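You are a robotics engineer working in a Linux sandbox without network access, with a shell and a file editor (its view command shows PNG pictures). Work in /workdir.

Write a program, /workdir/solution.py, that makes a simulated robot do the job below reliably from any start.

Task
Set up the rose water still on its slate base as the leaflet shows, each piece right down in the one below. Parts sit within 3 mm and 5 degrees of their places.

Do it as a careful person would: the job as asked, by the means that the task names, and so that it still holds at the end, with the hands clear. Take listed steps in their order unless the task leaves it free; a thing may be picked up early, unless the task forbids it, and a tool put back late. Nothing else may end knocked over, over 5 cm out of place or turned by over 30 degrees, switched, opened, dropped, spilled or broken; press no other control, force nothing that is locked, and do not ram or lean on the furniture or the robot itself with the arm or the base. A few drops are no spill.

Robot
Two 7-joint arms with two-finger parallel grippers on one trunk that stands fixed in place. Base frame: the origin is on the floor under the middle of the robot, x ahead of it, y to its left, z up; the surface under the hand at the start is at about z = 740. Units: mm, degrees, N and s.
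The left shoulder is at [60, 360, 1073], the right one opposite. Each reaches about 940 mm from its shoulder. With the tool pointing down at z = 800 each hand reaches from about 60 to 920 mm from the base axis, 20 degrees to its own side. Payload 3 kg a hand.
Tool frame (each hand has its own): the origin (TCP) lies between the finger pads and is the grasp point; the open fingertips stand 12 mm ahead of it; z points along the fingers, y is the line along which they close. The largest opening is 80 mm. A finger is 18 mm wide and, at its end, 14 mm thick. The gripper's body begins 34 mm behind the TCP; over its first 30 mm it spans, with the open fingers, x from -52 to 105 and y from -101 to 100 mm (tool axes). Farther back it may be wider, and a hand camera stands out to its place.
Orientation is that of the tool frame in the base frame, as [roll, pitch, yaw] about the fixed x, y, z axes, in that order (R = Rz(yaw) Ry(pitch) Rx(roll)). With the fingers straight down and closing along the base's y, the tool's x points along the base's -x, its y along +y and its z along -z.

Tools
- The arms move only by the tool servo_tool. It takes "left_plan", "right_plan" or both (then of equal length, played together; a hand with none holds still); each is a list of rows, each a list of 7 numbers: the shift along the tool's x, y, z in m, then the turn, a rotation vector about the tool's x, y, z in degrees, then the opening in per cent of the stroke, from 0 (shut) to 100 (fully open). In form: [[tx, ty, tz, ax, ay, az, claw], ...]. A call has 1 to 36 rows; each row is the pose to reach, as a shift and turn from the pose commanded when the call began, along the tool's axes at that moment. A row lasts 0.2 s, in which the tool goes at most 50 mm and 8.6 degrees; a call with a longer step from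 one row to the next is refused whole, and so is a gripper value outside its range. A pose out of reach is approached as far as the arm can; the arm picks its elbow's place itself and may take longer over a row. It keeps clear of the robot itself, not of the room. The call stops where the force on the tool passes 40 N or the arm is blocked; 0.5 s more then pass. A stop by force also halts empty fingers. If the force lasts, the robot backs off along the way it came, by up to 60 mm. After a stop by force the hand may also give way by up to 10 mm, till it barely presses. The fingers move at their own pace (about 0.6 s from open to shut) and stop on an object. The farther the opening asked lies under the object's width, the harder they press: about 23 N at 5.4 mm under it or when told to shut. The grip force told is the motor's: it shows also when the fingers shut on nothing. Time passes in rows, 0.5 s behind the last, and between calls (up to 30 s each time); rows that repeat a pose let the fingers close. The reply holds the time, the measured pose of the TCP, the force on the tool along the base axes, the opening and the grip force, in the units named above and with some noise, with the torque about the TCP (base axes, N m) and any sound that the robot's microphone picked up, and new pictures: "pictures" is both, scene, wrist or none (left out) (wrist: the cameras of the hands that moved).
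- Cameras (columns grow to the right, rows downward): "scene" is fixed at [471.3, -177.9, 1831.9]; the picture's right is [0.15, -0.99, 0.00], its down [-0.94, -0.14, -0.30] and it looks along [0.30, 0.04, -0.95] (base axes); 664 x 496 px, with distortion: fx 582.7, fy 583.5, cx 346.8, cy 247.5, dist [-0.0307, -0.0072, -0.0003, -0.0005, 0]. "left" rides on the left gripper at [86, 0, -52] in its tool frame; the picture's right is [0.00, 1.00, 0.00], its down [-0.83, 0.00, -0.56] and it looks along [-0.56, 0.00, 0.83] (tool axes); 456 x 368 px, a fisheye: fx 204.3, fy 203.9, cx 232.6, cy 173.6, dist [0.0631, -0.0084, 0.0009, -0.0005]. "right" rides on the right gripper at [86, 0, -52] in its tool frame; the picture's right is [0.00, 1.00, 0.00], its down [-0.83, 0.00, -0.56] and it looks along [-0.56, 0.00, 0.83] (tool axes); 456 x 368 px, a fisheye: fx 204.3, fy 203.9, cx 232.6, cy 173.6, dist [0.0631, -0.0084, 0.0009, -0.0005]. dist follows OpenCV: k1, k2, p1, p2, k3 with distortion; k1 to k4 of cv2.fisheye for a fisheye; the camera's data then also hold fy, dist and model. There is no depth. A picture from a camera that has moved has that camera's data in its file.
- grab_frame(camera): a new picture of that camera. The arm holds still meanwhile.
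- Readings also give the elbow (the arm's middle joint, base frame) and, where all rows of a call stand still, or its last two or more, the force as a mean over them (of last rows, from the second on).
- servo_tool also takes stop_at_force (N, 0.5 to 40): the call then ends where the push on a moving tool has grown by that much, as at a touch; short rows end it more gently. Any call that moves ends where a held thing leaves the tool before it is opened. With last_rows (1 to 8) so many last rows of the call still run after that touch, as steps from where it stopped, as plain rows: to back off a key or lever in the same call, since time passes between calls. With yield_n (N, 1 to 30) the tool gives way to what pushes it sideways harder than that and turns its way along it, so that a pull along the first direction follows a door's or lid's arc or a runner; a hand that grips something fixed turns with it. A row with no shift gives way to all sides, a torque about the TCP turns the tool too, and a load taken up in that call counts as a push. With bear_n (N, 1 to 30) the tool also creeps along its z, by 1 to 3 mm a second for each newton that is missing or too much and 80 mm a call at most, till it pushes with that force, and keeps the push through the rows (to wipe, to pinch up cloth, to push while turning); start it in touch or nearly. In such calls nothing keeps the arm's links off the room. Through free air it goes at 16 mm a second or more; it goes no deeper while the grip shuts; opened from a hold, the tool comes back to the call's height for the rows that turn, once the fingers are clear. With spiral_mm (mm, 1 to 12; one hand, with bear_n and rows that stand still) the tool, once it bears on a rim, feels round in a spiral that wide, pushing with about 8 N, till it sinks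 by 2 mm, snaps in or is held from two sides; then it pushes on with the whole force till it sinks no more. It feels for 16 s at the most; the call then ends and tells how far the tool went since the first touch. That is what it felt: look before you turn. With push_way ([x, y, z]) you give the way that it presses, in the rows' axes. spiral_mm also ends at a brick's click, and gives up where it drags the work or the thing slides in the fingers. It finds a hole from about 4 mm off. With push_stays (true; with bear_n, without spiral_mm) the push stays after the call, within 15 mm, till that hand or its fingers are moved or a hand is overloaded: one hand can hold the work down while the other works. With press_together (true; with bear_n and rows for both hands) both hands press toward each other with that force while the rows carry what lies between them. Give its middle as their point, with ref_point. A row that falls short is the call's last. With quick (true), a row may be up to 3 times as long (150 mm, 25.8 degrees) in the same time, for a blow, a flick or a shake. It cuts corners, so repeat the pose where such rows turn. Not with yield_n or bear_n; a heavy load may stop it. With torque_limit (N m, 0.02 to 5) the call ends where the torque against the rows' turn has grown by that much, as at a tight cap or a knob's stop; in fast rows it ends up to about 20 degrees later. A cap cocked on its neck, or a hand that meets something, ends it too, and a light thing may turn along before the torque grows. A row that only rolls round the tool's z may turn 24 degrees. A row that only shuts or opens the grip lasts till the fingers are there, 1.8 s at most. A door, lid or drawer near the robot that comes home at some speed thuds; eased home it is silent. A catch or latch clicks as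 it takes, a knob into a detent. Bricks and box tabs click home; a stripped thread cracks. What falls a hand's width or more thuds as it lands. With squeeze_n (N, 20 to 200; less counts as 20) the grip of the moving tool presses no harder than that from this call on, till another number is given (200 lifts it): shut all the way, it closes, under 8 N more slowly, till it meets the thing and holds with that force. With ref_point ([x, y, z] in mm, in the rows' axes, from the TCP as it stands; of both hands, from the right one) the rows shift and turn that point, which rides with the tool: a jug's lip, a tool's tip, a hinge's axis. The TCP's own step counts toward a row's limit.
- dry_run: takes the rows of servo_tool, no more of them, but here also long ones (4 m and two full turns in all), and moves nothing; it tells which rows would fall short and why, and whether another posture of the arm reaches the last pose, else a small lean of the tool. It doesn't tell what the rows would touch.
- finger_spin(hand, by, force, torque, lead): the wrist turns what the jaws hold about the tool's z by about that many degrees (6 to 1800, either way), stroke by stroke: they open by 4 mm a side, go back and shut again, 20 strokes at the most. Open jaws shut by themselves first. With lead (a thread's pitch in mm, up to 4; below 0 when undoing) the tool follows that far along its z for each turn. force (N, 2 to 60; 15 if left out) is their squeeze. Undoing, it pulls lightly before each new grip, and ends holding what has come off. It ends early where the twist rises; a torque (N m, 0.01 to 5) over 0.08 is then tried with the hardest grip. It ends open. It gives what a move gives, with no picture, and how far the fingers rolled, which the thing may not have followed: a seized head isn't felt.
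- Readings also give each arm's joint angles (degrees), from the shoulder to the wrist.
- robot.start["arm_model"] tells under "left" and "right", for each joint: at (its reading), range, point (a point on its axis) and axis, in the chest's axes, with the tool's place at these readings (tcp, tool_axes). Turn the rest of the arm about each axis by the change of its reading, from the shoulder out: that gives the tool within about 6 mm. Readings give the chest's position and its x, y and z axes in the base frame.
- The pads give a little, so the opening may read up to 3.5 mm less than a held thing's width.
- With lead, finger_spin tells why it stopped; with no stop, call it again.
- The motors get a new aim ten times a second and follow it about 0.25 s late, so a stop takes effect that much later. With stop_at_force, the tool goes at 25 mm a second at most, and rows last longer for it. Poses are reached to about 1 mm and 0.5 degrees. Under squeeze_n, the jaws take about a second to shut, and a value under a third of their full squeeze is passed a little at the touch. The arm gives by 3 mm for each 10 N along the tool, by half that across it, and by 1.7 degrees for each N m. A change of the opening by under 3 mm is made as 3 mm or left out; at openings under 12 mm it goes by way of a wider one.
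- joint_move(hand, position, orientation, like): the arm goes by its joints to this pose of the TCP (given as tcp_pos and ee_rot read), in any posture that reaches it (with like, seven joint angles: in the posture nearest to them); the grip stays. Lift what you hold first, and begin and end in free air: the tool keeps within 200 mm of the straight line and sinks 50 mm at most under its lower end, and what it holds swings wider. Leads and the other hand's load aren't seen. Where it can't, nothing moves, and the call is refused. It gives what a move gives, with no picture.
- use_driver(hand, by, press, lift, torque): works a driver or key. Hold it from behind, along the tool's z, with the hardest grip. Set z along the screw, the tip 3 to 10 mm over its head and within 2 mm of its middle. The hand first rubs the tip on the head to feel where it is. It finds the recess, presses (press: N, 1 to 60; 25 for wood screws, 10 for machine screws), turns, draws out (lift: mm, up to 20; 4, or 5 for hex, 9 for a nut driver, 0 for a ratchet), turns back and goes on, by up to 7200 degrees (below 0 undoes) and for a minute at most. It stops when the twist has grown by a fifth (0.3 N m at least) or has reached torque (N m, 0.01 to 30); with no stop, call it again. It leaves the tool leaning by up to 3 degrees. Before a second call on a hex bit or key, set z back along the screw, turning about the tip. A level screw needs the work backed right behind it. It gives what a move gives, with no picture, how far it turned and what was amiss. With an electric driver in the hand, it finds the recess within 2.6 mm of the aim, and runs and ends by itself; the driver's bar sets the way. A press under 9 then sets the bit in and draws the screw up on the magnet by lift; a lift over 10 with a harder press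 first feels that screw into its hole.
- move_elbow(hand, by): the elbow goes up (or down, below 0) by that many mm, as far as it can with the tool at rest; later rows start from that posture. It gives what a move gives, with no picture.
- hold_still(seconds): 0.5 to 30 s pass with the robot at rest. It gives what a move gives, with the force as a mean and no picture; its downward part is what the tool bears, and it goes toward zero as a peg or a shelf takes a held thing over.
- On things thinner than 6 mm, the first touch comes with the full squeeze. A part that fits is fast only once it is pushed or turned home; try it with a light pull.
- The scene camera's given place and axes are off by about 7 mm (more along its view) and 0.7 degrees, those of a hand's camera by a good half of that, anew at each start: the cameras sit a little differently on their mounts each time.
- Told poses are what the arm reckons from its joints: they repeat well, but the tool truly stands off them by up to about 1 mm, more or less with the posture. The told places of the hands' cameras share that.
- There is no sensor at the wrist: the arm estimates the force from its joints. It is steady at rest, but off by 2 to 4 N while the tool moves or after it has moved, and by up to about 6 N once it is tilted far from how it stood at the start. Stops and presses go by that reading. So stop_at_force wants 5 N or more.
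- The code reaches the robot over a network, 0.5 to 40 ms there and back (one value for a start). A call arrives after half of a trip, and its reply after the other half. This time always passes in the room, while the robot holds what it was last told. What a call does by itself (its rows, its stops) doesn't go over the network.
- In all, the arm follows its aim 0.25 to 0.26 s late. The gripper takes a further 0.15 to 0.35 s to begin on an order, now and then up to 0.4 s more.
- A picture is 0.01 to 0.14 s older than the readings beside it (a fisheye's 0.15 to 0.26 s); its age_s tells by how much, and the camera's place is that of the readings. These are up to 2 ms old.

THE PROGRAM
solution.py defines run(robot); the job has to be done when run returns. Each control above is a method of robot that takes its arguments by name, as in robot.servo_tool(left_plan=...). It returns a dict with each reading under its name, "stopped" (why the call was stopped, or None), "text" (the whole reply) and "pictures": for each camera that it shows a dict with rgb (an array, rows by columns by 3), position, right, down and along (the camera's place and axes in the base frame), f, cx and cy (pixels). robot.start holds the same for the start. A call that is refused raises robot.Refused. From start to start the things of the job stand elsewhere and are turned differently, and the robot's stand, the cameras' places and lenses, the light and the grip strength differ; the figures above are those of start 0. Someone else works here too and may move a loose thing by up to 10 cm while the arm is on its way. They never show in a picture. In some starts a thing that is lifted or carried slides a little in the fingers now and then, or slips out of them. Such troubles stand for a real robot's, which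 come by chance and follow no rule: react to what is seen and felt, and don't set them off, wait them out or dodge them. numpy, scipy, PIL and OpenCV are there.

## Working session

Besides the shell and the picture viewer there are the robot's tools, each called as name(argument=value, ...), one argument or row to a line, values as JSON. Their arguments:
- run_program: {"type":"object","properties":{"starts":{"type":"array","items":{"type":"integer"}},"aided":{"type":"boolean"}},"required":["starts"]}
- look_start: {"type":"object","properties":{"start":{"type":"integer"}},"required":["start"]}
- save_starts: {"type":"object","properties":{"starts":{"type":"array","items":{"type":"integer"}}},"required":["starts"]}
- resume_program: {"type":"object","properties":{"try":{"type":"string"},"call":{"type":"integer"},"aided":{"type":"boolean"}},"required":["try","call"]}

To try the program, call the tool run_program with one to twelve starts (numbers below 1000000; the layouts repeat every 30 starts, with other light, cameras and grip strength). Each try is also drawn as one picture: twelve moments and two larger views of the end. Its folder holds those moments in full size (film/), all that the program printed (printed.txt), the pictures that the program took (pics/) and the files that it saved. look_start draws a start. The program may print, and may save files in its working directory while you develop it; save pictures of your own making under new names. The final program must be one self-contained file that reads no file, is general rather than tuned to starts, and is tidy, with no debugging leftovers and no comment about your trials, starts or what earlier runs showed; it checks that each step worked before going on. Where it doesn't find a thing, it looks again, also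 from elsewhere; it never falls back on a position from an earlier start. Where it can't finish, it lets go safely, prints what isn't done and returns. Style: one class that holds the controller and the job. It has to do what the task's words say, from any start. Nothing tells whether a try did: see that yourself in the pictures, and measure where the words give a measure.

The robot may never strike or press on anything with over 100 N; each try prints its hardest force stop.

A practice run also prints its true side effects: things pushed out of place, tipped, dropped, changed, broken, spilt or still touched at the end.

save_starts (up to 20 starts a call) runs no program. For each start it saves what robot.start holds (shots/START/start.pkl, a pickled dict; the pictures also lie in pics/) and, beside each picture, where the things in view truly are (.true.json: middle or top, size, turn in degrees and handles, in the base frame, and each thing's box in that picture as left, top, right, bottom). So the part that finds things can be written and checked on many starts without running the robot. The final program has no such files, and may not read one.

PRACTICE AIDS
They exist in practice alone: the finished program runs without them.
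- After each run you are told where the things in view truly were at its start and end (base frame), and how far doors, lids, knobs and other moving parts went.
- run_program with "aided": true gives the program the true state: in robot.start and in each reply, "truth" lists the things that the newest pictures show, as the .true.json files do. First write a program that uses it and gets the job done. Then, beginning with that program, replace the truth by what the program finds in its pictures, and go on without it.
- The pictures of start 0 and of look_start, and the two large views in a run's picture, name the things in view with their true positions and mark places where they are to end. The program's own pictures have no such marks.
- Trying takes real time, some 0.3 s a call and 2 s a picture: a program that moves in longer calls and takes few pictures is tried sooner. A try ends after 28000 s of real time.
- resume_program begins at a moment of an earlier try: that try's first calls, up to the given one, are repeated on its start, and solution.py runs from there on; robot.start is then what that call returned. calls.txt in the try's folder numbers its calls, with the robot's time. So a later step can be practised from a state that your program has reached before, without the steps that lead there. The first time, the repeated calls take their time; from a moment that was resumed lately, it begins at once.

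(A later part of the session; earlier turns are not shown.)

```bash
cd /workdir; ls; df -h . | tail -1; cat src/0head.py src/1init.py
```

```text
dev
layouts.json
mk.sh
pics
runs
shots
solution.py
src
start0
tab.py
/dev/vda        252G  2.0G   80G   3% /
"""Sets up the rose water still on its slate base.

Things are found by colour in several hand-camera pictures and then measured by
fitting their outlines. Lengths are in mm, angles in degrees, in the base frame.
"""
from types import SimpleNamespace as Record

import cv2
import numpy as np
from scipy import ndimage
from scipy.spatial.transform import Rotation, Slerp

TABLE, TABLE_FRONT = 740.0, 532.0
UP = np.array([0.0, 0.0, 1.0])
HANDS = {'left': 1, 'right': -1}

# Shapes in their own frame, with the origin under the middle of the foot.
#   rims: visible circles (r, z); walls: outlines (r, z) that show as silhouettes;
#   solid: opaque sections (r, z); boxes: (x0, x1, y0, y1, z0, z1); tube: centre line (x, z);
#   rings: (colour, weight, r, z) and marks: (colour, weight, xs, ys, z) are colour probes.
SHAPES = {
    'tea light': dict(
        rims=[(19, 0), (19, 16)], walls=[[(19, 0), (19, 16)]],
        solid=[[(0, 0), (19, 0), (19, 16), (0, 16)]],
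        rings=[('white', 1, 12, 16), ('white', -1, 30, 16)]),
    'stove sleeve': dict(
        rims=[(29, 0), (29, 45), (26, 45), (26, 0)], walls=[[(29, 0), (29, 45)]],
        solid=[[(26, 0), (29, 0), (29, 45), (26, 45)]],
        rings=[('dark', .5, 25, 40), ('dark', .5, 25, 16), ('dark', -1, 44, 24)]),
    'boiler': dict(
        rims=[(24.6, 0), (29.5, 92), (26.3, 92), (29.5, 72)],
        walls=[[(29.5, 72), (29.5, 92)], [(24.6, 0), (24.6, 6)],
               [(33, 8), (40, 17), (44.3, 28), (45.4, 39), (44, 50), (39.4, 61), (31, 71)]],
        solid=[[(0, 0), (24.6, 0), (24.6, 6), (30, 6), (33, 8), (40, 17), (44.3, 28), (45.4, 39),
                (44, 50), (39.4, 61), (29.5, 72), (29.5, 92), (26.3, 92), (26.3, 10), (0, 10)]],
        rings=[('copper', .6, 39, 40), ('copper', .4, 25, 88), ('copper', -1, 62, 40)]),
    'petal column': dict(
        rims=[(25.5, 0), (29.5, 10), (29.5, 17.5), (29.5, 42.5), (29.5, 56), (26.3, 56), (26.3, 42.5)],
        walls=[[(25.5, 0), (25.5, 10)], [(29.5, 10), (29.5, 17.5)], [(29.5, 42.5), (29.5, 56)]],
        solid=[[(0, 0), (25.5, 0), (25.5, 10), (29.5, 10), (29.5, 17.5), (23, 17.5), (23, 36), (0, 36)],
               [(26.3, 42.5), (29.5, 42.5), (29.5, 56), (26.3, 56)]],
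        rings=[('red', .6, 12, 32), ('copper', .3, 27, 48), ('copper', .3, 24, 16), ('copper', -1, 46, 32)]),
    'onion head': dict(
        rims=[(25.5, 0), (29.5, 10), (29.5, 22), (8.3, 60), (5.8, 60), (8.3, 46)],
        walls=[[(25.5, 0), (25.5, 10)], [(29.5, 10), (29.5, 22)], [(8.3, 46), (8.3, 60)],
               [(29.3, 22), (28.2, 27), (25.2, 32), (19.4, 37.6), (13.6, 42), (8.5, 46)]],
        solid=[[(0, 0), (25.5, 0), (25.5, 10), (29.5, 10), (29.5, 22), (28.2, 27), (25.2, 32),
                (19.4, 37.6), (8.3, 46), (8.3, 60), (5.8, 60), (5.8, 46), (0, 46)]],
        rings=[('copper', .9, 22, 16), ('brass', .3, 4, 56), ('red', -.5, 12, 32), ('copper', -1, 42, 16)]),
    'bottle': dict(
        rims=[(27.2, 15), (27.2, 47.5), (13.4, 85)],
        walls=[[(27, 0), (27, 52), (24, 60), (13, 68)], [(12.3, 68), (12.3, 82)]],
        solid=[[(26, 15), (27.2, 15), (27.2, 47.5), (26, 47.5)]],
        rings=[('grey', .6, 18, 16), ('grey', .4, 20, 40), ('dark', -.5, 20, 32), ('grey', -1, 44, 24)]),
    'coil cooler': dict(
        rims=[(8.5, 0), (27, 14), (27, 22.5), (27, 84), (27, 91.4), (8.3, 105), (5.8, 105), (8.3, 91.4)],
        walls=[[(8.5, 0), (8.5, 14)], [(27, 14), (27, 22.5)], [(27, 84), (27, 91.4)],
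               [(8.3, 91.4), (8.3, 105)]],
        solid=[[(0, 0), (8.5, 0), (8.5, 14), (27, 14), (27, 22.5), (0, 22.5)],
               [(0, 84), (27, 84), (27, 91.4), (8.3, 91.4), (8.3, 105), (5.8, 105), (5.8, 91.4), (0, 91.4)]],
        rings=[('copper', .7, 20, 88), ('copper', .3, 18, 24), ('brass', .3, 4, 104), ('copper', -1, 40, 88)]),
    'pipe': dict(
        tube=[(-60.3, 51), (-60.3, 85), (-58.3, 91.6), (-53.3, 94.7), (-46.3, 94.3), (53.7, 48.3),
              (58.8, 43), (60.3, 36), (60.3, 0)],
        marks=[('copper', 1, (-50,), (0,), 95), ('copper', 1, (-25,), (0,), 84), ('copper', 1, (0,), (0,), 72),
               ('copper', 1, (25,), (0,), 61), ('copper', 1, (50,), (0,), 49), ('copper', 1, (61,), (0,), 28),
               ('copper', -2, (-40,), (-14, 14), 92), ('copper', -2, (0,), (-14, 14), 72),
               ('copper', -2, (50,), (-14, 14), 49)]),
    'pipe rest': dict(
        boxes=[(-78, 78, -25, 25, 0, 8), (-78, -44, -17, 17, 8, 75), (44, 78, -17, 17, 8, 24)]),
    'slate': dict(
        boxes=[(-125, 125, -65, 65, 2, 16)],
        marks=[('slate', 1, (-115, -95, -15, 15, 115), (-55, -40, 40, 55), 16),
               ('slate', -.5, (-110, -40, 40, 110), (-80, 80), 16), ('slate', -.5, (-140, 140), (-50, 0, 50), 16),
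               ('brass', .2, (-77, -33), (0,), 20), ('brass', .2, (-55,), (-22, 22), 20),
               ('brass', .2, (35, 95), (0,), 24), ('brass', .2, (65,), (-30, 30), 24)]),
    'small ring': dict(
        rims=[(25.2, 5), (20.2, 4.7)], solid=[[(20.2, 0), (25.2, 0), (25.2, 4.7), (20.2, 4.7)]]),
    'large ring': dict(
        rims=[(31.8, 12.2), (27.7, 11.5)], solid=[[(27.7, 0), (31.8, 0), (31.8, 11.5), (27.7, 11.5)]]),
    'cooler block': dict(
        boxes=[(-37.5, 37.5, -37.5, 37.5, 0, 26)], rims=[(10, 26)],
        rings=[('shade', 1, 4, 24), ('shade', -1, 20, 24), ('grey', -1, 20, 24), ('copper', -1, 20, 24)]),
    'leaflet': dict(
        sheet=(420, 135, 265),
        marks=[('white', 1, range(-200, 201, 50), (4,), 8), ('white', .5, (-200, 200), (24,), 48),
               ('white', -1, range(-200, 201, 50), (-14,), 0), ('white', -.5, (-226, 226), (12,), 24)]),
    'glass dome': dict(
        walls=[[(48, 0), (48, 105), (42, 128), (26, 143), (10, 148), (10, 165)]], rims=[(48, 0)],
        rings=[('brass', 1, 4, 160), ('brass', -1, 24, 160)]),
    'rose': dict(
        walls=[[(42, 0), (42, 30), (25, 32), (25, 92)]],
        rings=[('red', 1, 8, 72), ('red', -1, 36, 72), ('copper', -1, 36, 48)]),
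}
TUBE_RADIUS = 3.8
PIPE_IN_REST, COOLER_IN_BLOCK = 12.0, 10.0

# The leaflet's order. For each part: the piece that it goes into, the height of its foot over that
# piece's foot, and how deep it goes in.
PARTS = {name: Record(seat=seat, rise=rise, depth=depth) for name, seat, rise, depth in [
    ('tea light', 'small ring', 0, 5), ('stove sleeve', 'small ring', 0, 5), ('boiler', 'stove sleeve', 39, 6),
    ('petal column', 'boiler', 82, 10), ('onion head', 'petal column', 46, 10), ('bottle', 'large ring', 0, 12),
    ('coil cooler', 'bottle', 71, 14), ('pipe', 'coil cooler', 93, 12)]}

# Height and width at which a thing is gripped.
GRIPS = {name: Record(height=height, width=width) for name, height, width in [
    ('tea light', 18.5, 38), ('stove sleeve', 33, 58), ('boiler', 86, 59), ('petal column', 50, 59),
    ('onion head', 60, 17), ('bottle', 56, 54), ('coil cooler', 87, 54), ('pipe', 74, 8), ('large ring', 14.5, 63)]}
RINGS = {'small ring': (-55.3, 0, 16), 'large ring': (65.2, 0, 16)}
PIPE_SLOPE = np.array([.908, 0, -.418])
FINGER_PLAY, EMPTY_HEIGHT, CARRY_HEIGHT = 14.0, 130.0, 45.0
RELAY_COST = 4.0
SURVEY = [(640, 380), (770, 320), (750, 70), (640, 150)]
PARK = {'left': (390, 500, 1080), 'right': (400, -370, 1080)}
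GOOD_MATCH = .38
FINDING_ORDER = ('boiler', 'coil cooler', 'onion head', 'rose', 'petal column', 'pipe', 'stove sleeve', 'tea light',
                 'bottle', 'glass dome', 'cooler block')
NUDGES = [(0, 0), (0, 0), (1, 0), (-1, 0), (0, 1), (0, -1), (1.4, 1.4), (-1.4, -1.4), (1.4, -1.4), (-1.4, 1.4)]

# The hand behind the fingers, as boxes in the tool frame.
HAND_BOXES = [(-22, 22, -102, 102, -55, -34), (-32, 32, -102, 102, -105, -55), (-53, -30, -17, 17, -80, -34),
              (72, 106, -15, 15, -78, -40), (30, 72, -6, 6, -90, -56), (-46, 46, -88, 46, -150, -100),
              (-45, 45, -45, 45, -250, -150)]
UPPER_ARM, FOREARM, WRIST_OFFSET, HAND_LENGTH = 326.6, 392.8, 88.0, 207.0

# Grid of the obstacles' height map: first cell, spacing, cells along x and y.
MAP_ORIGIN, MAP_STEP, MAP_SIZE = np.array([450.0, -850.0]), 2.0, (380, 850)

# Grid of the colour search: first cell, spacing, cells along x and y.
GRID_ORIGIN, GRID_STEP, GRID_SIZE = np.array([500.0, -680.0]), 4.0, (160, 350)

# Standard deviations of a fit: shifts along, then turns about the three axes.
STANDING = (20, 20, 0, 0, 0, 0)
TURNED = (20, 20, 0, 0, 0, 10)
LOOSE = (20, 20, 5, 5, 5, 0)
IN_HAND = (3, .5, 1.5, .5, 1.5, .5)


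def turn(axis, angle):
    return Rotation.from_euler(axis, angle, degrees=True).as_matrix()


def spin(vector):
    return Rotation.from_rotvec(vector, degrees=True).as_matrix()


def tool_axes(yaw, lean=0.0):
    """Fingers down and leaning toward the yaw; the camera is on the side away from it."""
    return turn('z', yaw) @ turn('y', -lean) @ np.diag([-1.0, 1.0, -1.0])


def angle_between(a, b):
    return np.degrees(Rotation.from_matrix(a.T @ b).magnitude())


def unit(v):
    return v / (np.linalg.norm(v, axis=-1, keepdims=True) + 1e-9)


def ramp(x, low, high):
    return np.clip((x - low) / (high - low), 0, 1)


def circle(r, z, count):
    a = np.linspace(0, 2 * np.pi, count, endpoint=False)
    return np.c_[r * np.cos(a), r * np.sin(a), np.full(count, z)]


def along(line, step):
    """Evenly spread points and their directions on a polyline."""
    points, ways = [], []
    for a, b in zip(np.array(line[:-1], float), np.array(line[1:], float)):
        count = max(1, int(round(np.linalg.norm(b - a) / step)))
        points.append(a + (b - a) * ((np.arange(count) + .5) / count)[:, None])
        ways.append(np.tile(unit(b - a), (count, 1)))
    return np.vstack(points), np.vstack(ways)


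def box_skin(box, step):
    axes = [np.linspace(a, b, int(np.ceil((b - a) / step)) + 1) for a, b in zip(box[::2], box[1::2])]
    points = np.stack(np.meshgrid(*axes), -1).reshape(-1, 3)
    return points[(np.isclose(points, box[::2]) | np.isclose(points, box[1::2])).any(1)]


def sample(image, uv, mode=cv2.INTER_LINEAR):
    uv = np.ascontiguousarray(uv, np.float32)
    return cv2.remap(image, uv, None, mode, borderMode=cv2.BORDER_REPLICATE)


class Setback(Exception):
    """A step did not go as planned; the table has to be looked at again."""


class StillBuilder:
    def __init__(self, robot):
        self.robot, self.reading = robot, robot.start
        self.shapes = {name: self.build_shape(**spec) for name, spec in SHAPES.items()}
        self.part_grasps = {name: self.grasps(name) for name in GRIPS}
        self.hand_skin = np.vstack([box_skin(box, 11 if box[5] > -60 else 18) for box in HAND_BOXES])
        self.ball_skin = np.vstack([circle(58 * np.sin(a), -58 * np.cos(a), int(20 * np.sin(a)) + 1)
                                    for a in np.linspace(0, np.pi / 2, 6)])
        chest = np.array(self.reading['chest position'])
        self.shoulder = {hand: chest + self.reading['arm_model'][hand]['point'][0] for hand in HANDS}
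        self.mount = {hand: np.zeros(6) for hand in HANDS}
        self.opening = {hand: 80.0 for hand in HANDS}
        self.table_end = -575.0
        self.calibrated = self.slate_shifted = False
        self.things, self.seated, self.held = {}, set(), None
```

```bash
cd /workdir; cat src/2see.py
```

```text
    # ---------------------------------------------------------------- shapes

    @staticmethod
    def build_shape(rims=(), walls=(), solid=(), boxes=(), tube=None, sheet=None, rings=(), marks=()):
        """Turns an entry of SHAPES into edge points, skin points and colour probes."""
        creases, ways, skin, flanks = [np.zeros((0, 3))], [np.zeros((0, 3))], [], [np.zeros((0, 4))]
        for r, z in rims:
            creases.append(circle(r, z, max(20, int(2.5 * r))))
            ways.append(unit(np.cross(UP, creases[-1])))
            skin += [circle(q, z, int(2 * q) + 1) for q in np.arange(r, 0, -3)]
        for wall in walls:
            points, way = along(wall, 2.5)
            flanks.append(np.c_[points, way[:, 1], -way[:, 0]])
            skin += [circle(r, z, int(2 * r) + 1) for r, z in points]
        lines = []
        for x0, x1, y0, y1, z0, z1 in boxes:
            corners = [(x0, y0), (x1, y0), (x1, y1), (x0, y1), (x0, y0)]
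            lines += [[(*c, z) for c in corners] for z in (z0, z1)]
            lines += [[(*c, z0), (*c, z1)] for c in corners[:4]]
            skin.append(box_skin((x0, x1, y0, y1, z0, z1), 3))
        if sheet:
            w, back, high = sheet[0] / 2, *sheet[1:]
            lines.append([(-w, back, high), (-w, 0, 0), (w, 0, 0), (w, back, high)])
            skin += [along([(x, 0, 0), (x, back, high)], 5)[0] for x in np.arange(-w, w + 1, 3)]
        for line in lines:
            points, way = along(line, 5)
            creases.append(points)
            ways.append(way)
        if tube:
            tube = along([(x, 0, z) for x, z in tube], 2)
            skin += [tube[0] + TUBE_RADIUS * s * axis for axis in np.eye(3) for s in (-1, 1)]
        section = np.zeros((4 * 130, 4 * 60), np.uint8)
        for outline in solid:
            cv2.fillPoly(section, [np.int32(np.round(4 * np.array(outline)))], 1)
        section = ndimage.binary_erosion(np.pad(section, ((0, 0), (4, 0)), 'edge'), np.ones((5, 5)))[:, 4:]
        probes = [(colour, weight, circle(r, z, 8)) for colour, weight, r, z in rings]
        probes += [(colour, weight, np.array([(x, y, z) for x in xs for y in ys], float))
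                   for colour, weight, xs, ys, z in marks]
        skin = np.vstack(skin)
        middle = (skin.min(0) + skin.max(0)) / 2
        return Record(creases=np.vstack(creases), ways=np.vstack(ways), flanks=np.vstack(flanks), tube=tube,
                      section=section if solid else None, boxes=np.array(boxes, float), probes=probes,
                      skin=skin, middle=middle, size=np.linalg.norm(skin - middle, axis=1).max(),
                      radius=np.hypot(skin[:, 0], skin[:, 1]).max(), height=skin[:, 2].max(),
                      round=not (len(boxes) or tube or sheet))

    def thing(self, name, p, R=np.eye(3)):
        return Record(name=name, shape=self.shapes[name], p=np.array(p, float), R=R, match=0.0)

    @staticmethod
    def centre(thing):
        return thing.p + thing.R @ thing.shape.middle

    @staticmethod
    def screened(thing, points, eye):
        """Tells for each point whether the thing stands between it and the eye."""
        shape, hidden = thing.shape, np.zeros(len(points), bool)
        if shape.section is None and not len(shape.boxes):
            return hidden
        start = (points - thing.p) @ thing.R
        way = unit((eye - points) @ thing.R)
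        nearest = ((shape.middle - start) * way).sum(1)
        miss = np.linalg.norm(start + way * nearest[:, None] - shape.middle, axis=1)
        near = (miss < shape.size) & (nearest > -shape.size)
        start, way, nearest = start[near], way[near], nearest[near]
        hit = np.zeros(len(start), bool)
        for box in shape.boxes:
            ends = np.stack([box[::2] + .3 - start, box[1::2] - .3 - start]) / (way + 1e-9)
            hit |= np.maximum(ends.min(0).max(1), 0) < ends.max(0).min(1)
        if shape.section is not None:
            t = np.maximum(nearest - shape.size, 1)[:, None] + np.arange(0, 2 * shape.size, 1.0)
            q = start[:, None] + way[:, None] * t[..., None]
            r, z = np.int32(4 * np.hypot(q[..., 0], q[..., 1]) + .5), np.int32(4 * q[..., 2] + .5)
            hit |= shape.section[np.clip(z, 0, 519), np.minimum(r, 239)].any(1)
        hidden[near] = hit
        return hidden

    @staticmethod
    def contour(thing, eye):
        """Points and directions of the edges that the thing would show to the eye if it were clear."""
        shape = thing.shape
        local = (eye - thing.p) @ thing.R
        points, ways = [shape.creases], [shape.ways]
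        r, z, out, up = shape.flanks.T
        cosine = (r - up * (local[2] - z) / out) / max(np.hypot(*local[:2]), 1e-6)
        r, z, out, up, cosine = (v[np.abs(cosine) < 1] for v in (r, z, out, up, cosine))
        for side in (-1, 1):
            a = np.arctan2(local[1], local[0]) + side * np.arccos(cosine)
            points.append(np.c_[r * np.cos(a), r * np.sin(a), z])
            ways.append(unit(np.cross(np.c_[out * np.cos(a), out * np.sin(a), up], points[-1] - local)))
            if shape.tube:
                across = np.cross(shape.tube[1], unit(shape.tube[0] - local))
                broad = np.linalg.norm(across, axis=1) > .25
                points.append((shape.tube[0] + side * TUBE_RADIUS * unit(across))[broad])
                ways.append(shape.tube[1][broad])
        return np.vstack(points) @ thing.R.T + thing.p, np.vstack(ways) @ thing.R.T

    # ---------------------------------------------------------------- pictures

    def make_view(self, hand, picture, tool, gap):
        tone = cv2.GaussianBlur(picture['rgb'].astype(np.float32), (0, 0), .7)
        gx, gy = (cv2.Sobel(tone, cv2.CV_32F, *d, scale=1 / 8) for d in ((1, 0), (0, 1)))
        scale = 4 + .06 * cv2.GaussianBlur(tone.mean(2), (0, 0), 2)
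        tensor = np.dstack([(gx * gx).sum(2), (gx * gy).sum(2), (gy * gy).sum(2)]) / scale[..., None] ** 2
        u, _, vt = np.linalg.svd(np.array([picture[k] for k in ('right', 'down', 'along')], float).T)
        return Record(hand=hand, picture=picture, tool=tool, gap=gap, tone=tone, scale=scale, tensor=tensor,
                      p=np.array(picture['position'], float), R=u @ vt, colours=None)

    def camera(self, view):
        mount = self.mount[view.hand]
        return view.p + view.R @ mount[:3], view.R @ spin(mount[3:])

    def project(self, view, points):
        eye, axes = self.camera(view)
        q = (points - eye) @ axes
        r = np.hypot(q[..., 0], q[..., 1]) + 1e-9
        angle = np.arctan2(r, q[..., 2])
        picture, square = view.picture, angle * angle
        k = picture['dist']
        scale = angle * (1 + square * (k[0] + square * (k[1] + square * (k[2] + square * k[3])))) / r
        return np.stack([q[..., 0] * scale * picture['f'] + picture['cx'],
                         q[..., 1] * scale * picture['fy'] + picture['cy']], -1)

    def in_sight(self, view, points, uv):
        """Tells which points lie in the picture and not behind the camera's own hand."""
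        rows, columns = view.scale.shape
        u, v = uv[..., 0], uv[..., 1]
        seen = (u > 4) & (u < columns - 5) & (v > 4) & (v < rows - 5)
        seen &= np.hypot(u - view.picture['cx'], v - view.picture['cy']) < 222
        p, R = view.tool
        eye = (self.camera(view)[0] - p) @ R
        ray = (points - p) @ R - eye
        back = np.maximum(-ray[..., 0], 1e-6)
        seen &= ray[..., 2] > .38 * back
        for x in (-11, 11):
            t = (eye[0] - x) / back
            y, z = np.abs(eye[1] + ray[..., 1] * t) - view.gap / 2, eye[2] + ray[..., 2] * t
            seen &= ~((t < 1.15) & (z < 15) & (y > -2.5) & (y < 31 - 13 * ramp(z, -25, 0)))
        return seen

    def edges(self, view, thing, others):
        """The thing's visible edges: their points, places in the picture and normals there."""
        eye = self.camera(view)[0]
        points, ways = self.contour(thing, eye)
        keep = self.in_sight(view, points, self.project(view, points))
        for screen in [thing] + [o for o in others if o is not thing]:
            keep[keep] = ~self.screened(screen, points[keep], eye)
        points, ways = points[keep], ways[keep]
        uv = self.project(view, points)
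        way = unit(self.project(view, points + .2 * ways) - uv)
        return points, uv, np.c_[way[:, 1], -way[:, 0]]

    @staticmethod
    def nearest_edge(view, uv, normal, reach):
        """Offset in pixels to the likeliest edge along each normal, and a weight for it."""
        steps = np.arange(-reach - 1, reach + 1.01, .5)
        line = uv[:, None] + steps[:, None] * normal[:, None]
        side = np.c_[-normal[:, 1], normal[:, 0]][:, None]
        profile = sum(sample(view.tone, line + k * side, cv2.INTER_CUBIC) for k in (-1, 0, 1)) / 3
        slope = np.linalg.norm(profile[:, 2:] - profile[:, :-2], axis=2) / sample(view.scale, uv[:, None])
        a, b, c, steps = slope[:, :-2], slope[:, 1:-1], slope[:, 2:], steps[2:-2]
        merit = np.where((b >= a) & (b > c), b / (b + 1) * np.exp(-.5 * (steps / (.6 * reach)) ** 2), 0)
        best = np.arange(len(uv)), merit.argmax(1)
        a, b, c, found = a[best], b[best], c[best], merit[best] > 0
        offset = steps[best[1]] + .25 * (a - c) / np.minimum(a - 2 * b + c, -1e-6)
        return offset * found, b * b / (b * b + .6) * found

    # ---------------------------------------------------------------- measuring

    def slide(self, views, thing, others, span, step, axes=np.eye(3)[:2]):
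        """Shifts the thing within a span to where its edges lie best on those of the pictures."""
        line = np.arange(-span, span + 1e-6, step)
        shifts = np.stack(np.meshgrid(*[line] * len(axes)), -1).reshape(-1, len(axes)) @ axes
        merit = np.zeros(len(shifts))
        for view in views:
            points, uv, normal = (a[::2] for a in self.edges(view, thing, others))
            if len(points):
                flow = np.stack([self.project(view, points + e) - uv for e in np.eye(3)])
                xx, xy, yy = np.moveaxis(sample(view.tensor, uv + np.tensordot(shifts, flow, 1)), -1, 0)
                across = xx * normal[:, 0] ** 2 + 2 * xy * normal.prod(1) + yy * normal[:, 1] ** 2
                slope = np.sqrt(np.maximum(across - 2 * (xx + yy - across), 0))
                merit += (slope / (slope + 1)).sum(1)
        merit *= 1 - .1 * (shifts ** 2).sum(1) / span ** 2
        if merit.any():
            thing.p = thing.p + shifts[merit.argmax()]

    def fit(self, views, things, others, slack=STANDING, reaches=(3, 3, 2, 2), frame=None, calibrate=None):
        """Fits poses to the pictures' edges, and with them the mount of the camera to calibrate.

        The slack counts along the axes of frame and about its origin, else about each thing's own.
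        Leaves in thing.match the share of its edges that were found, in thing.seen their number.
        """
        spread = np.r_[np.tile(slack, len(things)), (5, 5, 5, .5, .5, .5) if calibrate else ()]
        stiffness = 10 / np.maximum(spread, 1e-4) ** 2
        total = np.zeros(len(spread))
        if calibrate:
            total[-6:] = self.mount[calibrate]
        for reach in reaches:
            rows, offsets, weights = [], [], []
            for i, thing in enumerate(things):
                pivot, axes = frame or (thing.p, np.eye(3))
                thing.seen, found = 0, 0.0
                for view in views:
                    points, uv, normal = self.edges(view, thing, others)
                    if len(points) < 4:
                        continue
                    offset, weight = self.nearest_edge(view, uv, normal, reach)
                    flow = np.stack([((self.project(view, points + .01 * e) - uv) * normal).sum(1) / .01
                                     for e in np.eye(3)], 1)
                    row = np.zeros((len(points), len(spread)))
                    row[:, 6 * i:6 * i + 6] = np.c_[flow @ axes, np.radians(np.cross(points - pivot, flow)) @ axes]
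                    if view.hand == calibrate:
                        eye, lens = self.camera(view)
                        row[:, -6:] = -np.c_[flow @ lens, np.radians(np.cross(points - eye, flow)) @ lens]
                    rows.append(row)
                    offsets.append(offset)
                    weights.append(weight)
                    thing.seen += len(points)
                    found += (weight / (1 + offset ** 4)).sum()
                thing.match = found / max(thing.seen, 20)
            if not rows:
                return
            rows, offsets, weights = np.vstack(rows), np.concatenate(offsets), np.concatenate(weights)
            change = np.zeros(len(spread))
            for _ in range(5):
                w = weights / (1 + ((offsets - rows @ change) / (.3 * reach)) ** 2)
                change = np.linalg.solve(rows.T @ (rows * w[:, None]) + np.diag(stiffness),
                                         rows.T @ (w * offsets) - stiffness * total)
            total += change
            for i, thing in enumerate(things):
                pivot, axes = frame or (thing.p, np.eye(3))
                rotation = spin(axes @ change[6 * i + 3:6 * i + 6])
                thing.p = pivot + rotation @ (thing.p - pivot) + axes @ change[6 * i:6 * i + 3]
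                thing.R = rotation @ thing.R
            if calibrate:
                self.mount[calibrate] = total[-6:].copy()

    def settle(self, views, thing, others, span):
        """Measures a thing that stands at a known height, from a rough place."""
        self.slide(views, thing, others, span, span / 12)
        self.fit(views, [thing], others, STANDING if thing.shape.round else TURNED, (4, 3, 2, 2))

    def best_views(self, views, thing, count=3):
        """The nearest views that have the thing in sight."""
        points = thing.shape.skin[::40] @ thing.R.T + thing.p
        sight = [self.in_sight(v, points, self.project(v, points)).mean() for v in views]
        cost = [np.linalg.norm(v.p - self.centre(thing)) / (s + .01) for v, s in zip(views, sight)]
        return [views[i] for i in np.argsort(cost)[:count] if sight[i] > .3]

    # ---------------------------------------------------------------- finding

    def colour_maps(self, view):
        """How well each pixel suits each colour class, with the table's wood as the reference."""
        if view.colours is None:
            log = np.log(view.tone + 6)
            traits = np.dstack([log[..., 0] - log[..., 1], log[..., 1] - log[..., 2], log.mean(2)])
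            x, y = np.meshgrid(np.arange(540, 900, 10.), np.arange(-560, 700, 10.))
            table = np.c_[x.ravel(), y.ravel(), np.full(x.size, TABLE)]
            uv = self.project(view, table)
            wood = sample(traits, uv[self.in_sight(view, table, uv)][None])[0]
            wood = wood[wood[:, 2] > np.percentile(wood[:, 2], 35)]
            warm, yellow, light = np.moveaxis(traits - np.median(wood, 0), -1, 0)
            grey = ramp(warm + yellow + .2 * np.minimum(light, 0), -.07, -.2) * ramp(warm, .2, .1)
            view.colours = dict(
                copper=ramp(warm, .15, .3), red=ramp(warm - yellow, .5, 1.0), grey=grey,
                brass=ramp(yellow - warm, .08, .25) * ramp(yellow, .05, .2),
                white=grey * ramp(light, -.5, -.1), slate=grey * ramp(light, -.2, -.45),
                dark=ramp(light, -.9, -1.4) * ramp(warm, .3, .15), shade=ramp(light, -.4, -1.0))
        return view.colours

    def colour_layers(self, views):
        """A function that gives a colour's mean over the views on the grid at a height."""
        layers = {}
        cells = np.stack(np.meshgrid(*map(np.arange, GRID_SIZE), indexing='ij'), -1) * GRID_STEP + GRID_ORIGIN

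        def layer(colour, z):
            level = int(round((z - TABLE) / 8))
            if level not in layers:
                points = np.dstack([cells, np.full(GRID_SIZE, TABLE + 8 * level)])
                sums, total = {}, .05
                for view in views:
                    uv = self.project(view, points)
                    near = ramp(np.linalg.norm(points - view.p, axis=-1), 700, 350)
                    weight = np.float32(self.in_sight(view, points, uv) * near)
                    total = total + weight
                    for name, image in self.colour_maps(view).items():
                        sums[name] = sums.get(name, 0) + weight * sample(image, uv)
                layers[level] = {name: np.pad(value / total, 60) for name, value in sums.items()}
            return layers[level][colour]
        return layer

    def candidates(self, layer, name, stances, count):
        """The likeliest poses of a thing by colour. A stance is a height and an orientation."""
        probes = self.shapes[name].probes
        merits = np.zeros((len(stances), *GRID_SIZE), np.float32)
        for merit, (z, R) in zip(merits, stances):
            for colour, weight, points in probes:
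                for x, y, height in points @ R.T:
                    i, j = 60 + int(round(x / GRID_STEP)), 60 + int(round(y / GRID_STEP))
                    merit += weight / len(points) * layer(colour, z + height)[i:i + GRID_SIZE[0], j:j + GRID_SIZE[1]]
        best = merits.max(0) / sum(weight for _, weight, _ in probes if weight > 0)
        peaks = np.argwhere((best == ndimage.maximum_filter(best, 15)) & (best > .1))
        things = []
        for i, j in sorted(peaks, key=lambda cell: -best[tuple(cell)])[:count]:
            z, R = stances[merits[:, i, j].argmax()]
            things.append(self.thing(name, (*(GRID_ORIGIN + GRID_STEP * np.array([i, j])), z), R))
            things[-1].colour = best[i, j]
        return things

    def find_table_end(self, layer):
        """The y at which the table's wood gives way to the wall on the right."""
        grey = layer('grey', TABLE)[60 + 15:60 + 85, 60:60 + GRID_SIZE[1]].mean(0)
        y = GRID_ORIGIN[1] + GRID_STEP * np.arange(GRID_SIZE[1])
        return max(y[(grey > .6) & (y < -480)], default=y[0])

    def stances(self, name):
        """Heights and orientations in which a thing may stand on the table."""
        if name == 'leaflet':
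            return [(TABLE, turn('z', a)) for a in range(-130, -50, 3)]
        if name in ('slate', 'pipe'):
            return [(TABLE + PIPE_IN_REST * (name == 'pipe'), turn('z', a)) for a in range(0, 360, 5)]
        return [(TABLE + z, np.eye(3)) for z in ((0, COOLER_IN_BLOCK) if name == 'coil cooler' else (0,))]

    def is_free(self, thing, others):
        """Tells whether a thing can stand there, given the others."""
        middle = self.centre(thing)
        if middle[0] < TABLE_FRONT or middle[1] < self.table_end + 20:
            return False
        if thing.name in PARTS and (middle[0] > 1010 or middle[1] > 620):
            return False
        for other in others:
            x, y, _ = (middle - other.p) @ other.R
            if other.name == 'leaflet':
                taken = abs(x) < 225 and y > -10
            elif len(other.shape.boxes):
                x0, x1, y0, y1 = other.shape.boxes[0, :4] + (-10, 10, -10, 10)
                taken = x0 < x < x1 and y0 < y < y1 and thing.p[2] < TABLE + 5
            else:
                taken = other.shape.round and np.linalg.norm(middle - self.centre(other)) < other.shape.radius + 25
            if taken:
                return False
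        return True

    def search(self, views, layer, name, others, stances=None, keep=1):
        """The best few places of a thing, by colour and then by outline."""
        found = [c for c in self.candidates(layer, name, stances or self.stances(name), 60)
                 if self.is_free(c, others)][:5]
        for i, thing in enumerate(found):
            near, trials = self.best_views(views, thing), [thing]
            if name == 'cooler block':
                trials = [self.thing(name, thing.p, turn('z', a)) for a in range(0, 90, 15)]
            elif name == 'coil cooler' and not stances:
                trials = [self.thing(name, (*thing.p[:2], z), R) for z, R in self.stances(name)]
            for trial in trials:
                self.settle(near, trial, others, 9)
            found[i] = max(trials, key=lambda t: t.match)
            found[i].colour = thing.colour
        return sorted(found, key=lambda t: -t.match * t.colour)[:keep]
```

```bash
cd /workdir; cat src/3plan.py
```

```text
    # ---------------------------------------------------------------- planning

    def posture(self, hand, p, R):
        """The arm with its elbow up, for rows of tool poses: its joints' places and its leeway."""
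        shoulder, z = self.shoulder[hand], R[..., 2]
        flange = p - HAND_LENGTH * z
        out = unit((flange - shoulder) * (1, 1, 0))
        left = np.cross(UP, out)
        back = unit(np.cross(left, z))
        wrist = flange + WRIST_OFFSET * back
        length = np.linalg.norm(wrist - shoulder, axis=-1)
        bend = np.arccos(np.clip((FOREARM ** 2 + length ** 2 - UPPER_ARM ** 2) / (2 * FOREARM * length), -1, 1))
        dip = np.arcsin((shoulder[2] - wrist[..., 2]) / length) + bend
        forearm = np.cos(dip)[..., None] * out - np.sin(dip)[..., None] * UP
        pitch = np.degrees(np.arctan2(-z[..., 2], (z * out).sum(-1)) - dip) - 12
        roll = np.degrees(np.arctan2(-(R[..., 0] * left).sum(-1), (R[..., 0] * back).sum(-1)))
        middle = -45 * HANDS[hand]
        roll = (roll - middle + 180) % 360 - 180
        sideways = np.abs(np.degrees(np.arcsin((z * left).sum(-1))))
        spare = UPPER_ARM + FOREARM - length
        return Record(wrist=wrist, left=left, forearm=forearm, spare=spare, sideways=sideways,
                      yaw=roll + middle + np.degrees(np.arctan2(out[..., 1], out[..., 0])),
                      fine=(spare > 4) & (pitch > -22) & (np.abs(roll) < 154 - sideways)
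                      & (sideways < 17 + .35 * np.maximum(pitch - 20, 0)))

    def body_points(self, hand, p, R, gap, load=None):
        """Points on the underside of hand, load, wrist and forearm for rows of tool poses."""
        fingers = [box_skin((-10, 10, *sorted((s * gap / 2, s * (gap / 2 + thick))), z0, z1), 7)
                   for s in (-1, 1) for thick, z0, z1 in ((15, -8, 12), (27, -34, -14))]
        local = np.vstack([self.hand_skin] + fingers + ([] if load is None else [load]))
        arm = self.posture(hand, p, R)
        balls = [arm.wrist + side * arm.left - back * arm.forearm
                 for side, back in ((0, 0), (40, 0), (80, 0), (70, 70), (50, 140), (10, 200), (0, 270))]
        return np.concatenate([p[:, None] + local @ R.transpose(0, 2, 1)]
                              + [ball[:, None] + self.ball_skin for ball in balls], 1)

    def height_map(self, things):
        heights = np.full(MAP_SIZE, TABLE, np.float32)
        for thing in things:
            points = thing.shape.skin @ thing.R.T + thing.p
            np.maximum.at(heights, self.map_cells(points), points[:, 2])
        heights[:, :max(0, int((self.table_end - 10 - MAP_ORIGIN[1]) / MAP_STEP))] = 2000
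        return heights

    @staticmethod
    def map_cells(points):
        return tuple(np.clip(np.int32((points[..., k] - MAP_ORIGIN[k]) / MAP_STEP + .5), 0, MAP_SIZE[k] - 1)
                     for k in (0, 1))

    @staticmethod
    def grown(heights, margin):
        size = 2 * int(margin / MAP_STEP) + 1
        heights = cv2.dilate(heights, cv2.getStructuringElement(cv2.MORPH_ELLIPSE, (size, size)))
        return heights + np.where(heights > TABLE + 30, margin, 1)

    def grasps(self, name):
        """Tool poses in the part's frame that hold it, each with a cost for its lean."""
        point = np.array([-2.0 * (name == 'pipe'), 0, GRIPS[name].height])
        if name == 'pipe':
            axes = [spin(roll * PIPE_SLOPE) @ tool_axes(yaw, lean) for yaw in (0, 180)
                    for lean in range(-32, 33, 8) for roll in range(-30, 31, 6)]
        else:
            axes = [tool_axes(0, lean) for lean in (0, 6, -6, 12, -12, 18, -18, 24, -24, 30, -30, 36, -36, -42)]
        grasps = []
        for R in axes:
            p = point + UP * max(0, 12 * abs(R[2, 2]) + 9 * abs(R[2, 0]) - 12)
            skin = (self.shapes[name].skin - p) @ R
            if not any(((skin > np.array(box[::2]) - 1) & (skin < np.array(box[1::2]) + 1)).all(1).any()
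                       for box in HAND_BOXES):
                grasps.append(Record(p=p, R=R, cost=(np.degrees(np.arccos(min(1, -R[2, 2]))) / 14) ** 2))
        return grasps

    def holds(self, hand, part, grasps, maps):
        """Tool poses that hold the part where it is, by grasp and by turn about its axis, with costs."""
        turns = [part.R @ turn('z', a) for a in (range(0, 360, 12) if part.shape.round else (0,))]
        p = np.array([[part.p + t @ g.p for t in turns] for g in grasps])
        R = np.array([[t @ g.R for t in turns] for g in grasps])
        low, high = self.posture(hand, p, R), self.posture(hand, p + 60 * UP, R)
        cost = 3 * ramp(np.minimum(low.spare, high.spare), 25, 0) ** 2 + (low.sideways / 14) ** 2
        cost += .3 * ramp(np.abs(low.yaw + 45 * HANDS[hand]), 60, 160)
        fine = low.fine & high.fine
        cost[~fine] = np.inf
        if fine.any():
            points = self.body_points(hand, p[fine], R[fine], GRIPS[part.name].width + FINGER_PLAY)
            cells = self.map_cells(points)
            for heights, penalty in maps:
                cost[fine] += np.where((points[..., 2] < heights[cells]).any(1), penalty, 0)
        return p, R, cost, low.yaw

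    def obstacle_maps(self, part, things):
        """Height maps with growing margins around all but what the part stands in, each with a penalty."""
        others = [t for t in things if t.name != part.name]
        below = [t for t in others if t.name in ('slate', 'pipe rest', 'cooler block') + tuple(RINGS) + tuple(PARTS)
                 and np.linalg.norm((t.p - part.p)[:2]) < (75 if part.name == 'pipe' else 10)]
        heights = self.height_map([t for t in others if not any(t is b for b in below)])
        return [(self.grown(heights, margin), penalty)
                for margin, penalty in ((4, np.inf), (8, 5), (14, 2), (22, .7))]

    def plan_transfer(self, part, target, things, check_route=True):
        """The cheapest way for one hand to take the part and put it at the target, or None."""
        grasps, options = self.part_grasps[part.name], []
        maps = [self.obstacle_maps(t, things) for t in (part, target)]
        for hand in HANDS:
            (p0, R0, cost0, yaw0), (p1, R1, cost1, yaw1) = (
                self.holds(hand, t, grasps, m) for t, m in zip((part, target), maps))
            for k, grasp in enumerate(grasps):
                swing = np.abs(yaw0[k][:, None] - yaw1[k])
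                cost = grasp.cost * (1 + ramp(swing, 60, 150)) + cost0[k][:, None] + cost1[k] + swing / 200
                i, j = np.unravel_index(cost.argmin(), cost.shape)
                if np.isfinite(cost[i, j]):
                    options.append(Record(hand=hand, cost=cost[i, j], target=None,
                                          take=(p0[k, i], R0[k, i]), put=(p1[k, j], R1[k, j])))
        others = [t for t in things if t.name != part.name]
        for option in sorted(options, key=lambda o: o.cost)[:12]:
            load = self.load_points(part, option.take)
            if not check_route or self.route(option.hand, option.take, option.put, others,
                                             GRIPS[part.name].width, load):
                return option
        return None

    @staticmethod
    def load_points(part, tool):
        return (part.shape.skin[::7] @ part.R.T + part.p - tool[0]) @ tool[1]

    def blend(self, hand, start, goal):
        """Poses from start to goal, turning the way round that the wrist can go."""
        (p0, R0), (p1, R1) = start, goal
        swing = self.posture(hand, p1, R1).yaw - self.posture(hand, p0, R0).yaw
        swing += np.degrees(Rotation.from_matrix(R1 @ (turn('z', swing) @ R0).T).as_rotvec()[2])
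        rest = Rotation.from_matrix((turn('z', swing) @ R0).T @ R1).as_rotvec(degrees=True)
        count = int(max(np.linalg.norm((p1 - p0)[:2]) / 14, (abs(swing) + np.linalg.norm(rest)) / 4)) + 1
        return [(p0 + t * (p1 - p0), turn('z', t * swing) @ R0 @ spin(t * rest))
                for t in np.linspace(0, 1, count + 1)]

    def route(self, hand, start, goal, things, gap, load=None):
        """Poses from above start to above goal that clear all obstacles, or None."""
        floor = TABLE + (EMPTY_HEIGHT if load is None else CARRY_HEIGHT)
        heights = np.maximum(self.grown(self.height_map(things), 18), floor)

        def drawn_in(pose, radius):
            p, R = pose
            way = (p - self.shoulder[hand]) * (1, 1, 0)
            if load is None:
                R = tool_axes(self.posture(hand, p, R).yaw)
            return p - unit(way) * max(0, np.linalg.norm(way) - radius), R

        for radius in (None, 740, 680, 620):
            stops = [start] + ([drawn_in(start, radius), drawn_in(goal, radius)] if radius else []) + [goal]
            poses = [pose for a, b in zip(stops, stops[1:]) for pose in self.blend(hand, a, b)]
            p, R = (np.array(v) for v in zip(*poses))
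            for _ in range(2):
                points = self.body_points(hand, p, R, gap, load)
                need = p[:, 2] + (heights[self.map_cells(points)] - points[..., 2]).max(1)
                need[[0, -1]] = np.maximum(need[[0, -1]], (start[0][2], goal[0][2]))
                need = ndimage.maximum_filter1d(need, 5)
                need = np.minimum(np.maximum.accumulate(need), np.maximum.accumulate(need[::-1])[::-1])
                p[:, 2] = (need - 20 * np.abs(np.subtract.outer(*[np.arange(len(p))] * 2))).max(1)
            moved = np.linalg.norm((p - start[0])[:, :2], axis=1) > 20
            moved |= np.array([angle_between(r, start[1]) > 10 for r in R])
            moved[-1] = True
            if p[:, 2].max() < 1250 and self.posture(hand, p, R).fine[moved].all():
                return list(zip(p, R))
        return None

    def seat_pose(self, name, things):
        """The part as it is to sit in the piece below it."""
        seat = things[PARTS[name].seat]
        if name != 'pipe':
            return self.thing(name, seat.p + seat.R[:, 2] * PARTS[name].rise)
        high, low = (things[n].p + things[n].R[:, 2] * self.shapes[n].height for n in ('onion head', 'coil cooler'))
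        way = low - high
        return self.thing(name, (*(high + low)[:2] / 2, low[2] - PARTS[name].depth),
                          turn('z', np.degrees(np.arctan2(way[1], way[0]))))

    def built_up_to(self, name, things):
        """The things as they will stand when it is this part's turn."""
        things = dict(things)
        for earlier in list(PARTS)[:list(PARTS).index(name)]:
            things[earlier] = self.seat_pose(earlier, things)
        return things

    def free_spots(self, part, things):
        """Places on the table where the part could stand for a while, the roomiest near it first."""
        heights = self.height_map([t for t in things if t.name != part.name])
        room = cv2.distanceTransform(np.uint8(heights <= TABLE), cv2.DIST_L2, 5) * MAP_STEP - part.shape.radius
        spots = np.array([(x, y, TABLE) for x in range(580, 841, 20) for y in range(-440, 521, 20)])
        room = room[self.map_cells(spots)]
        cost = np.linalg.norm(spots - part.p, axis=1) / 300 + 2 * ramp(room, 90, 20)
        chosen = []
        for k in np.argsort(cost):
            if room[k] > 22 and all(np.linalg.norm(spots[k] - other) > 65 for other in chosen):
                chosen.append(spots[k])
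        return chosen

    def plan_relay(self, part, later):
        """A transfer to a free spot from which the part can go to its seat when things stand as later."""
        now, target, best = list(self.things.values()), self.seat_pose(part.name, later), None
        later = list(later.values())
        for spot in self.free_spots(part, now + later)[:24]:
            stand = self.thing(part.name, spot)
            second = self.plan_transfer(stand, target, later)
            first = second and self.plan_transfer(part, stand, now)
            if first:
                first.target = stand
                first.cost += second.cost + np.linalg.norm(spot - part.p) / 200 + RELAY_COST
                best = first if best is None or first.cost < best.cost else best
        return best

    def plan_part(self, name):
        """The next transfer for a part: to its seat, or to a better place to take it from."""
        part, later = self.things[name], self.built_up_to(name, self.things)
        direct = self.plan_transfer(part, self.seat_pose(name, later), list(later.values()))
        if name == 'pipe' or (direct and direct.cost < 2 * RELAY_COST):
            return direct
        return min(filter(None, (direct, self.plan_relay(part, later))), key=lambda o: o.cost, default=None)

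    def effort(self, things):
        """How awkward the whole job is with the things standing so."""
        total = 0
        for name in PARTS:
            later = self.built_up_to(name, things)
            target, others = self.seat_pose(name, later), list(later.values())
            cost = getattr(self.plan_transfer(things[name], target, others, False), 'cost', 100)
            if cost > 2 * RELAY_COST and name != 'pipe':
                cost = min(cost, 2 * RELAY_COST + getattr(self.plan_transfer(target, target, others, False),
                                                          'cost', 100))
            total += cost
        return total

    def with_slate(self, p, R):
        things = dict(self.things, slate=self.thing('slate', p, R))
        things.update({name: self.thing(name, p + R @ offset) for name, offset in RINGS.items()})
        return things

    def plan_slate_shift(self):
        """A small shift of the slate by its large ring, if the job is out of easy reach without one."""
        slate, ring = self.things['slate'], self.things['large ring']
        limit = self.effort(self.things) - 2 * RELAY_COST
        if limit < 20:
            return None
        others = [t for t in self.things.values() if t.name != 'slate' and t.name not in RINGS]
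        heights, best = self.grown(self.height_map(others), 8), None
        for way in range(120, 241, 20):
            for angle in (0, -18, 18):
                for length in (40, 25):
                    shift = turn('z', way)[:, 0] * length
                    sweep = np.vstack([slate.p + t * shift + slate.shape.skin[::3] @ (turn('z', t * angle) @ slate.R).T
                                       for t in (.3, .6, 1)])
                    if (heights[self.map_cells(sweep)] < TABLE + 5).all():
                        things = self.with_slate(slate.p + shift, turn('z', angle) @ slate.R)
                        plan = self.plan_slide(ring, things['large ring'], angle, others)
                        cost = plan.cost + self.effort(things) + abs(angle) / 6 if plan else np.inf
                        if cost < limit:
                            best, limit = plan, cost
                            best.target = things['slate']
                        break
        return best

    def plan_slide(self, ring, target, angle, others):
        """A hold on the ring that can follow it over the table to the target."""
        grasps, options = self.part_grasps[ring.name], []
        ends = ring, self.thing(ring.name, target.p, turn('z', angle) @ ring.R)
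        maps = self.obstacle_maps(ring, others)
        for hand in HANDS:
            (p0, R0, cost0, yaw0), (p1, R1, cost1, yaw1) = (self.holds(hand, t, grasps, maps) for t in ends)
            cost = cost0 + cost1 + np.array([[g.cost] for g in grasps]) + np.where(abs(yaw1 - yaw0) > 90, np.inf, 0)
            k = np.unravel_index(cost.argmin(), cost.shape)
            options.append(Record(hand=hand, cost=cost[k], take=(p0[k], R0[k]), put=(p1[k], R1[k])))
        return min(options, key=lambda o: o.cost)
```

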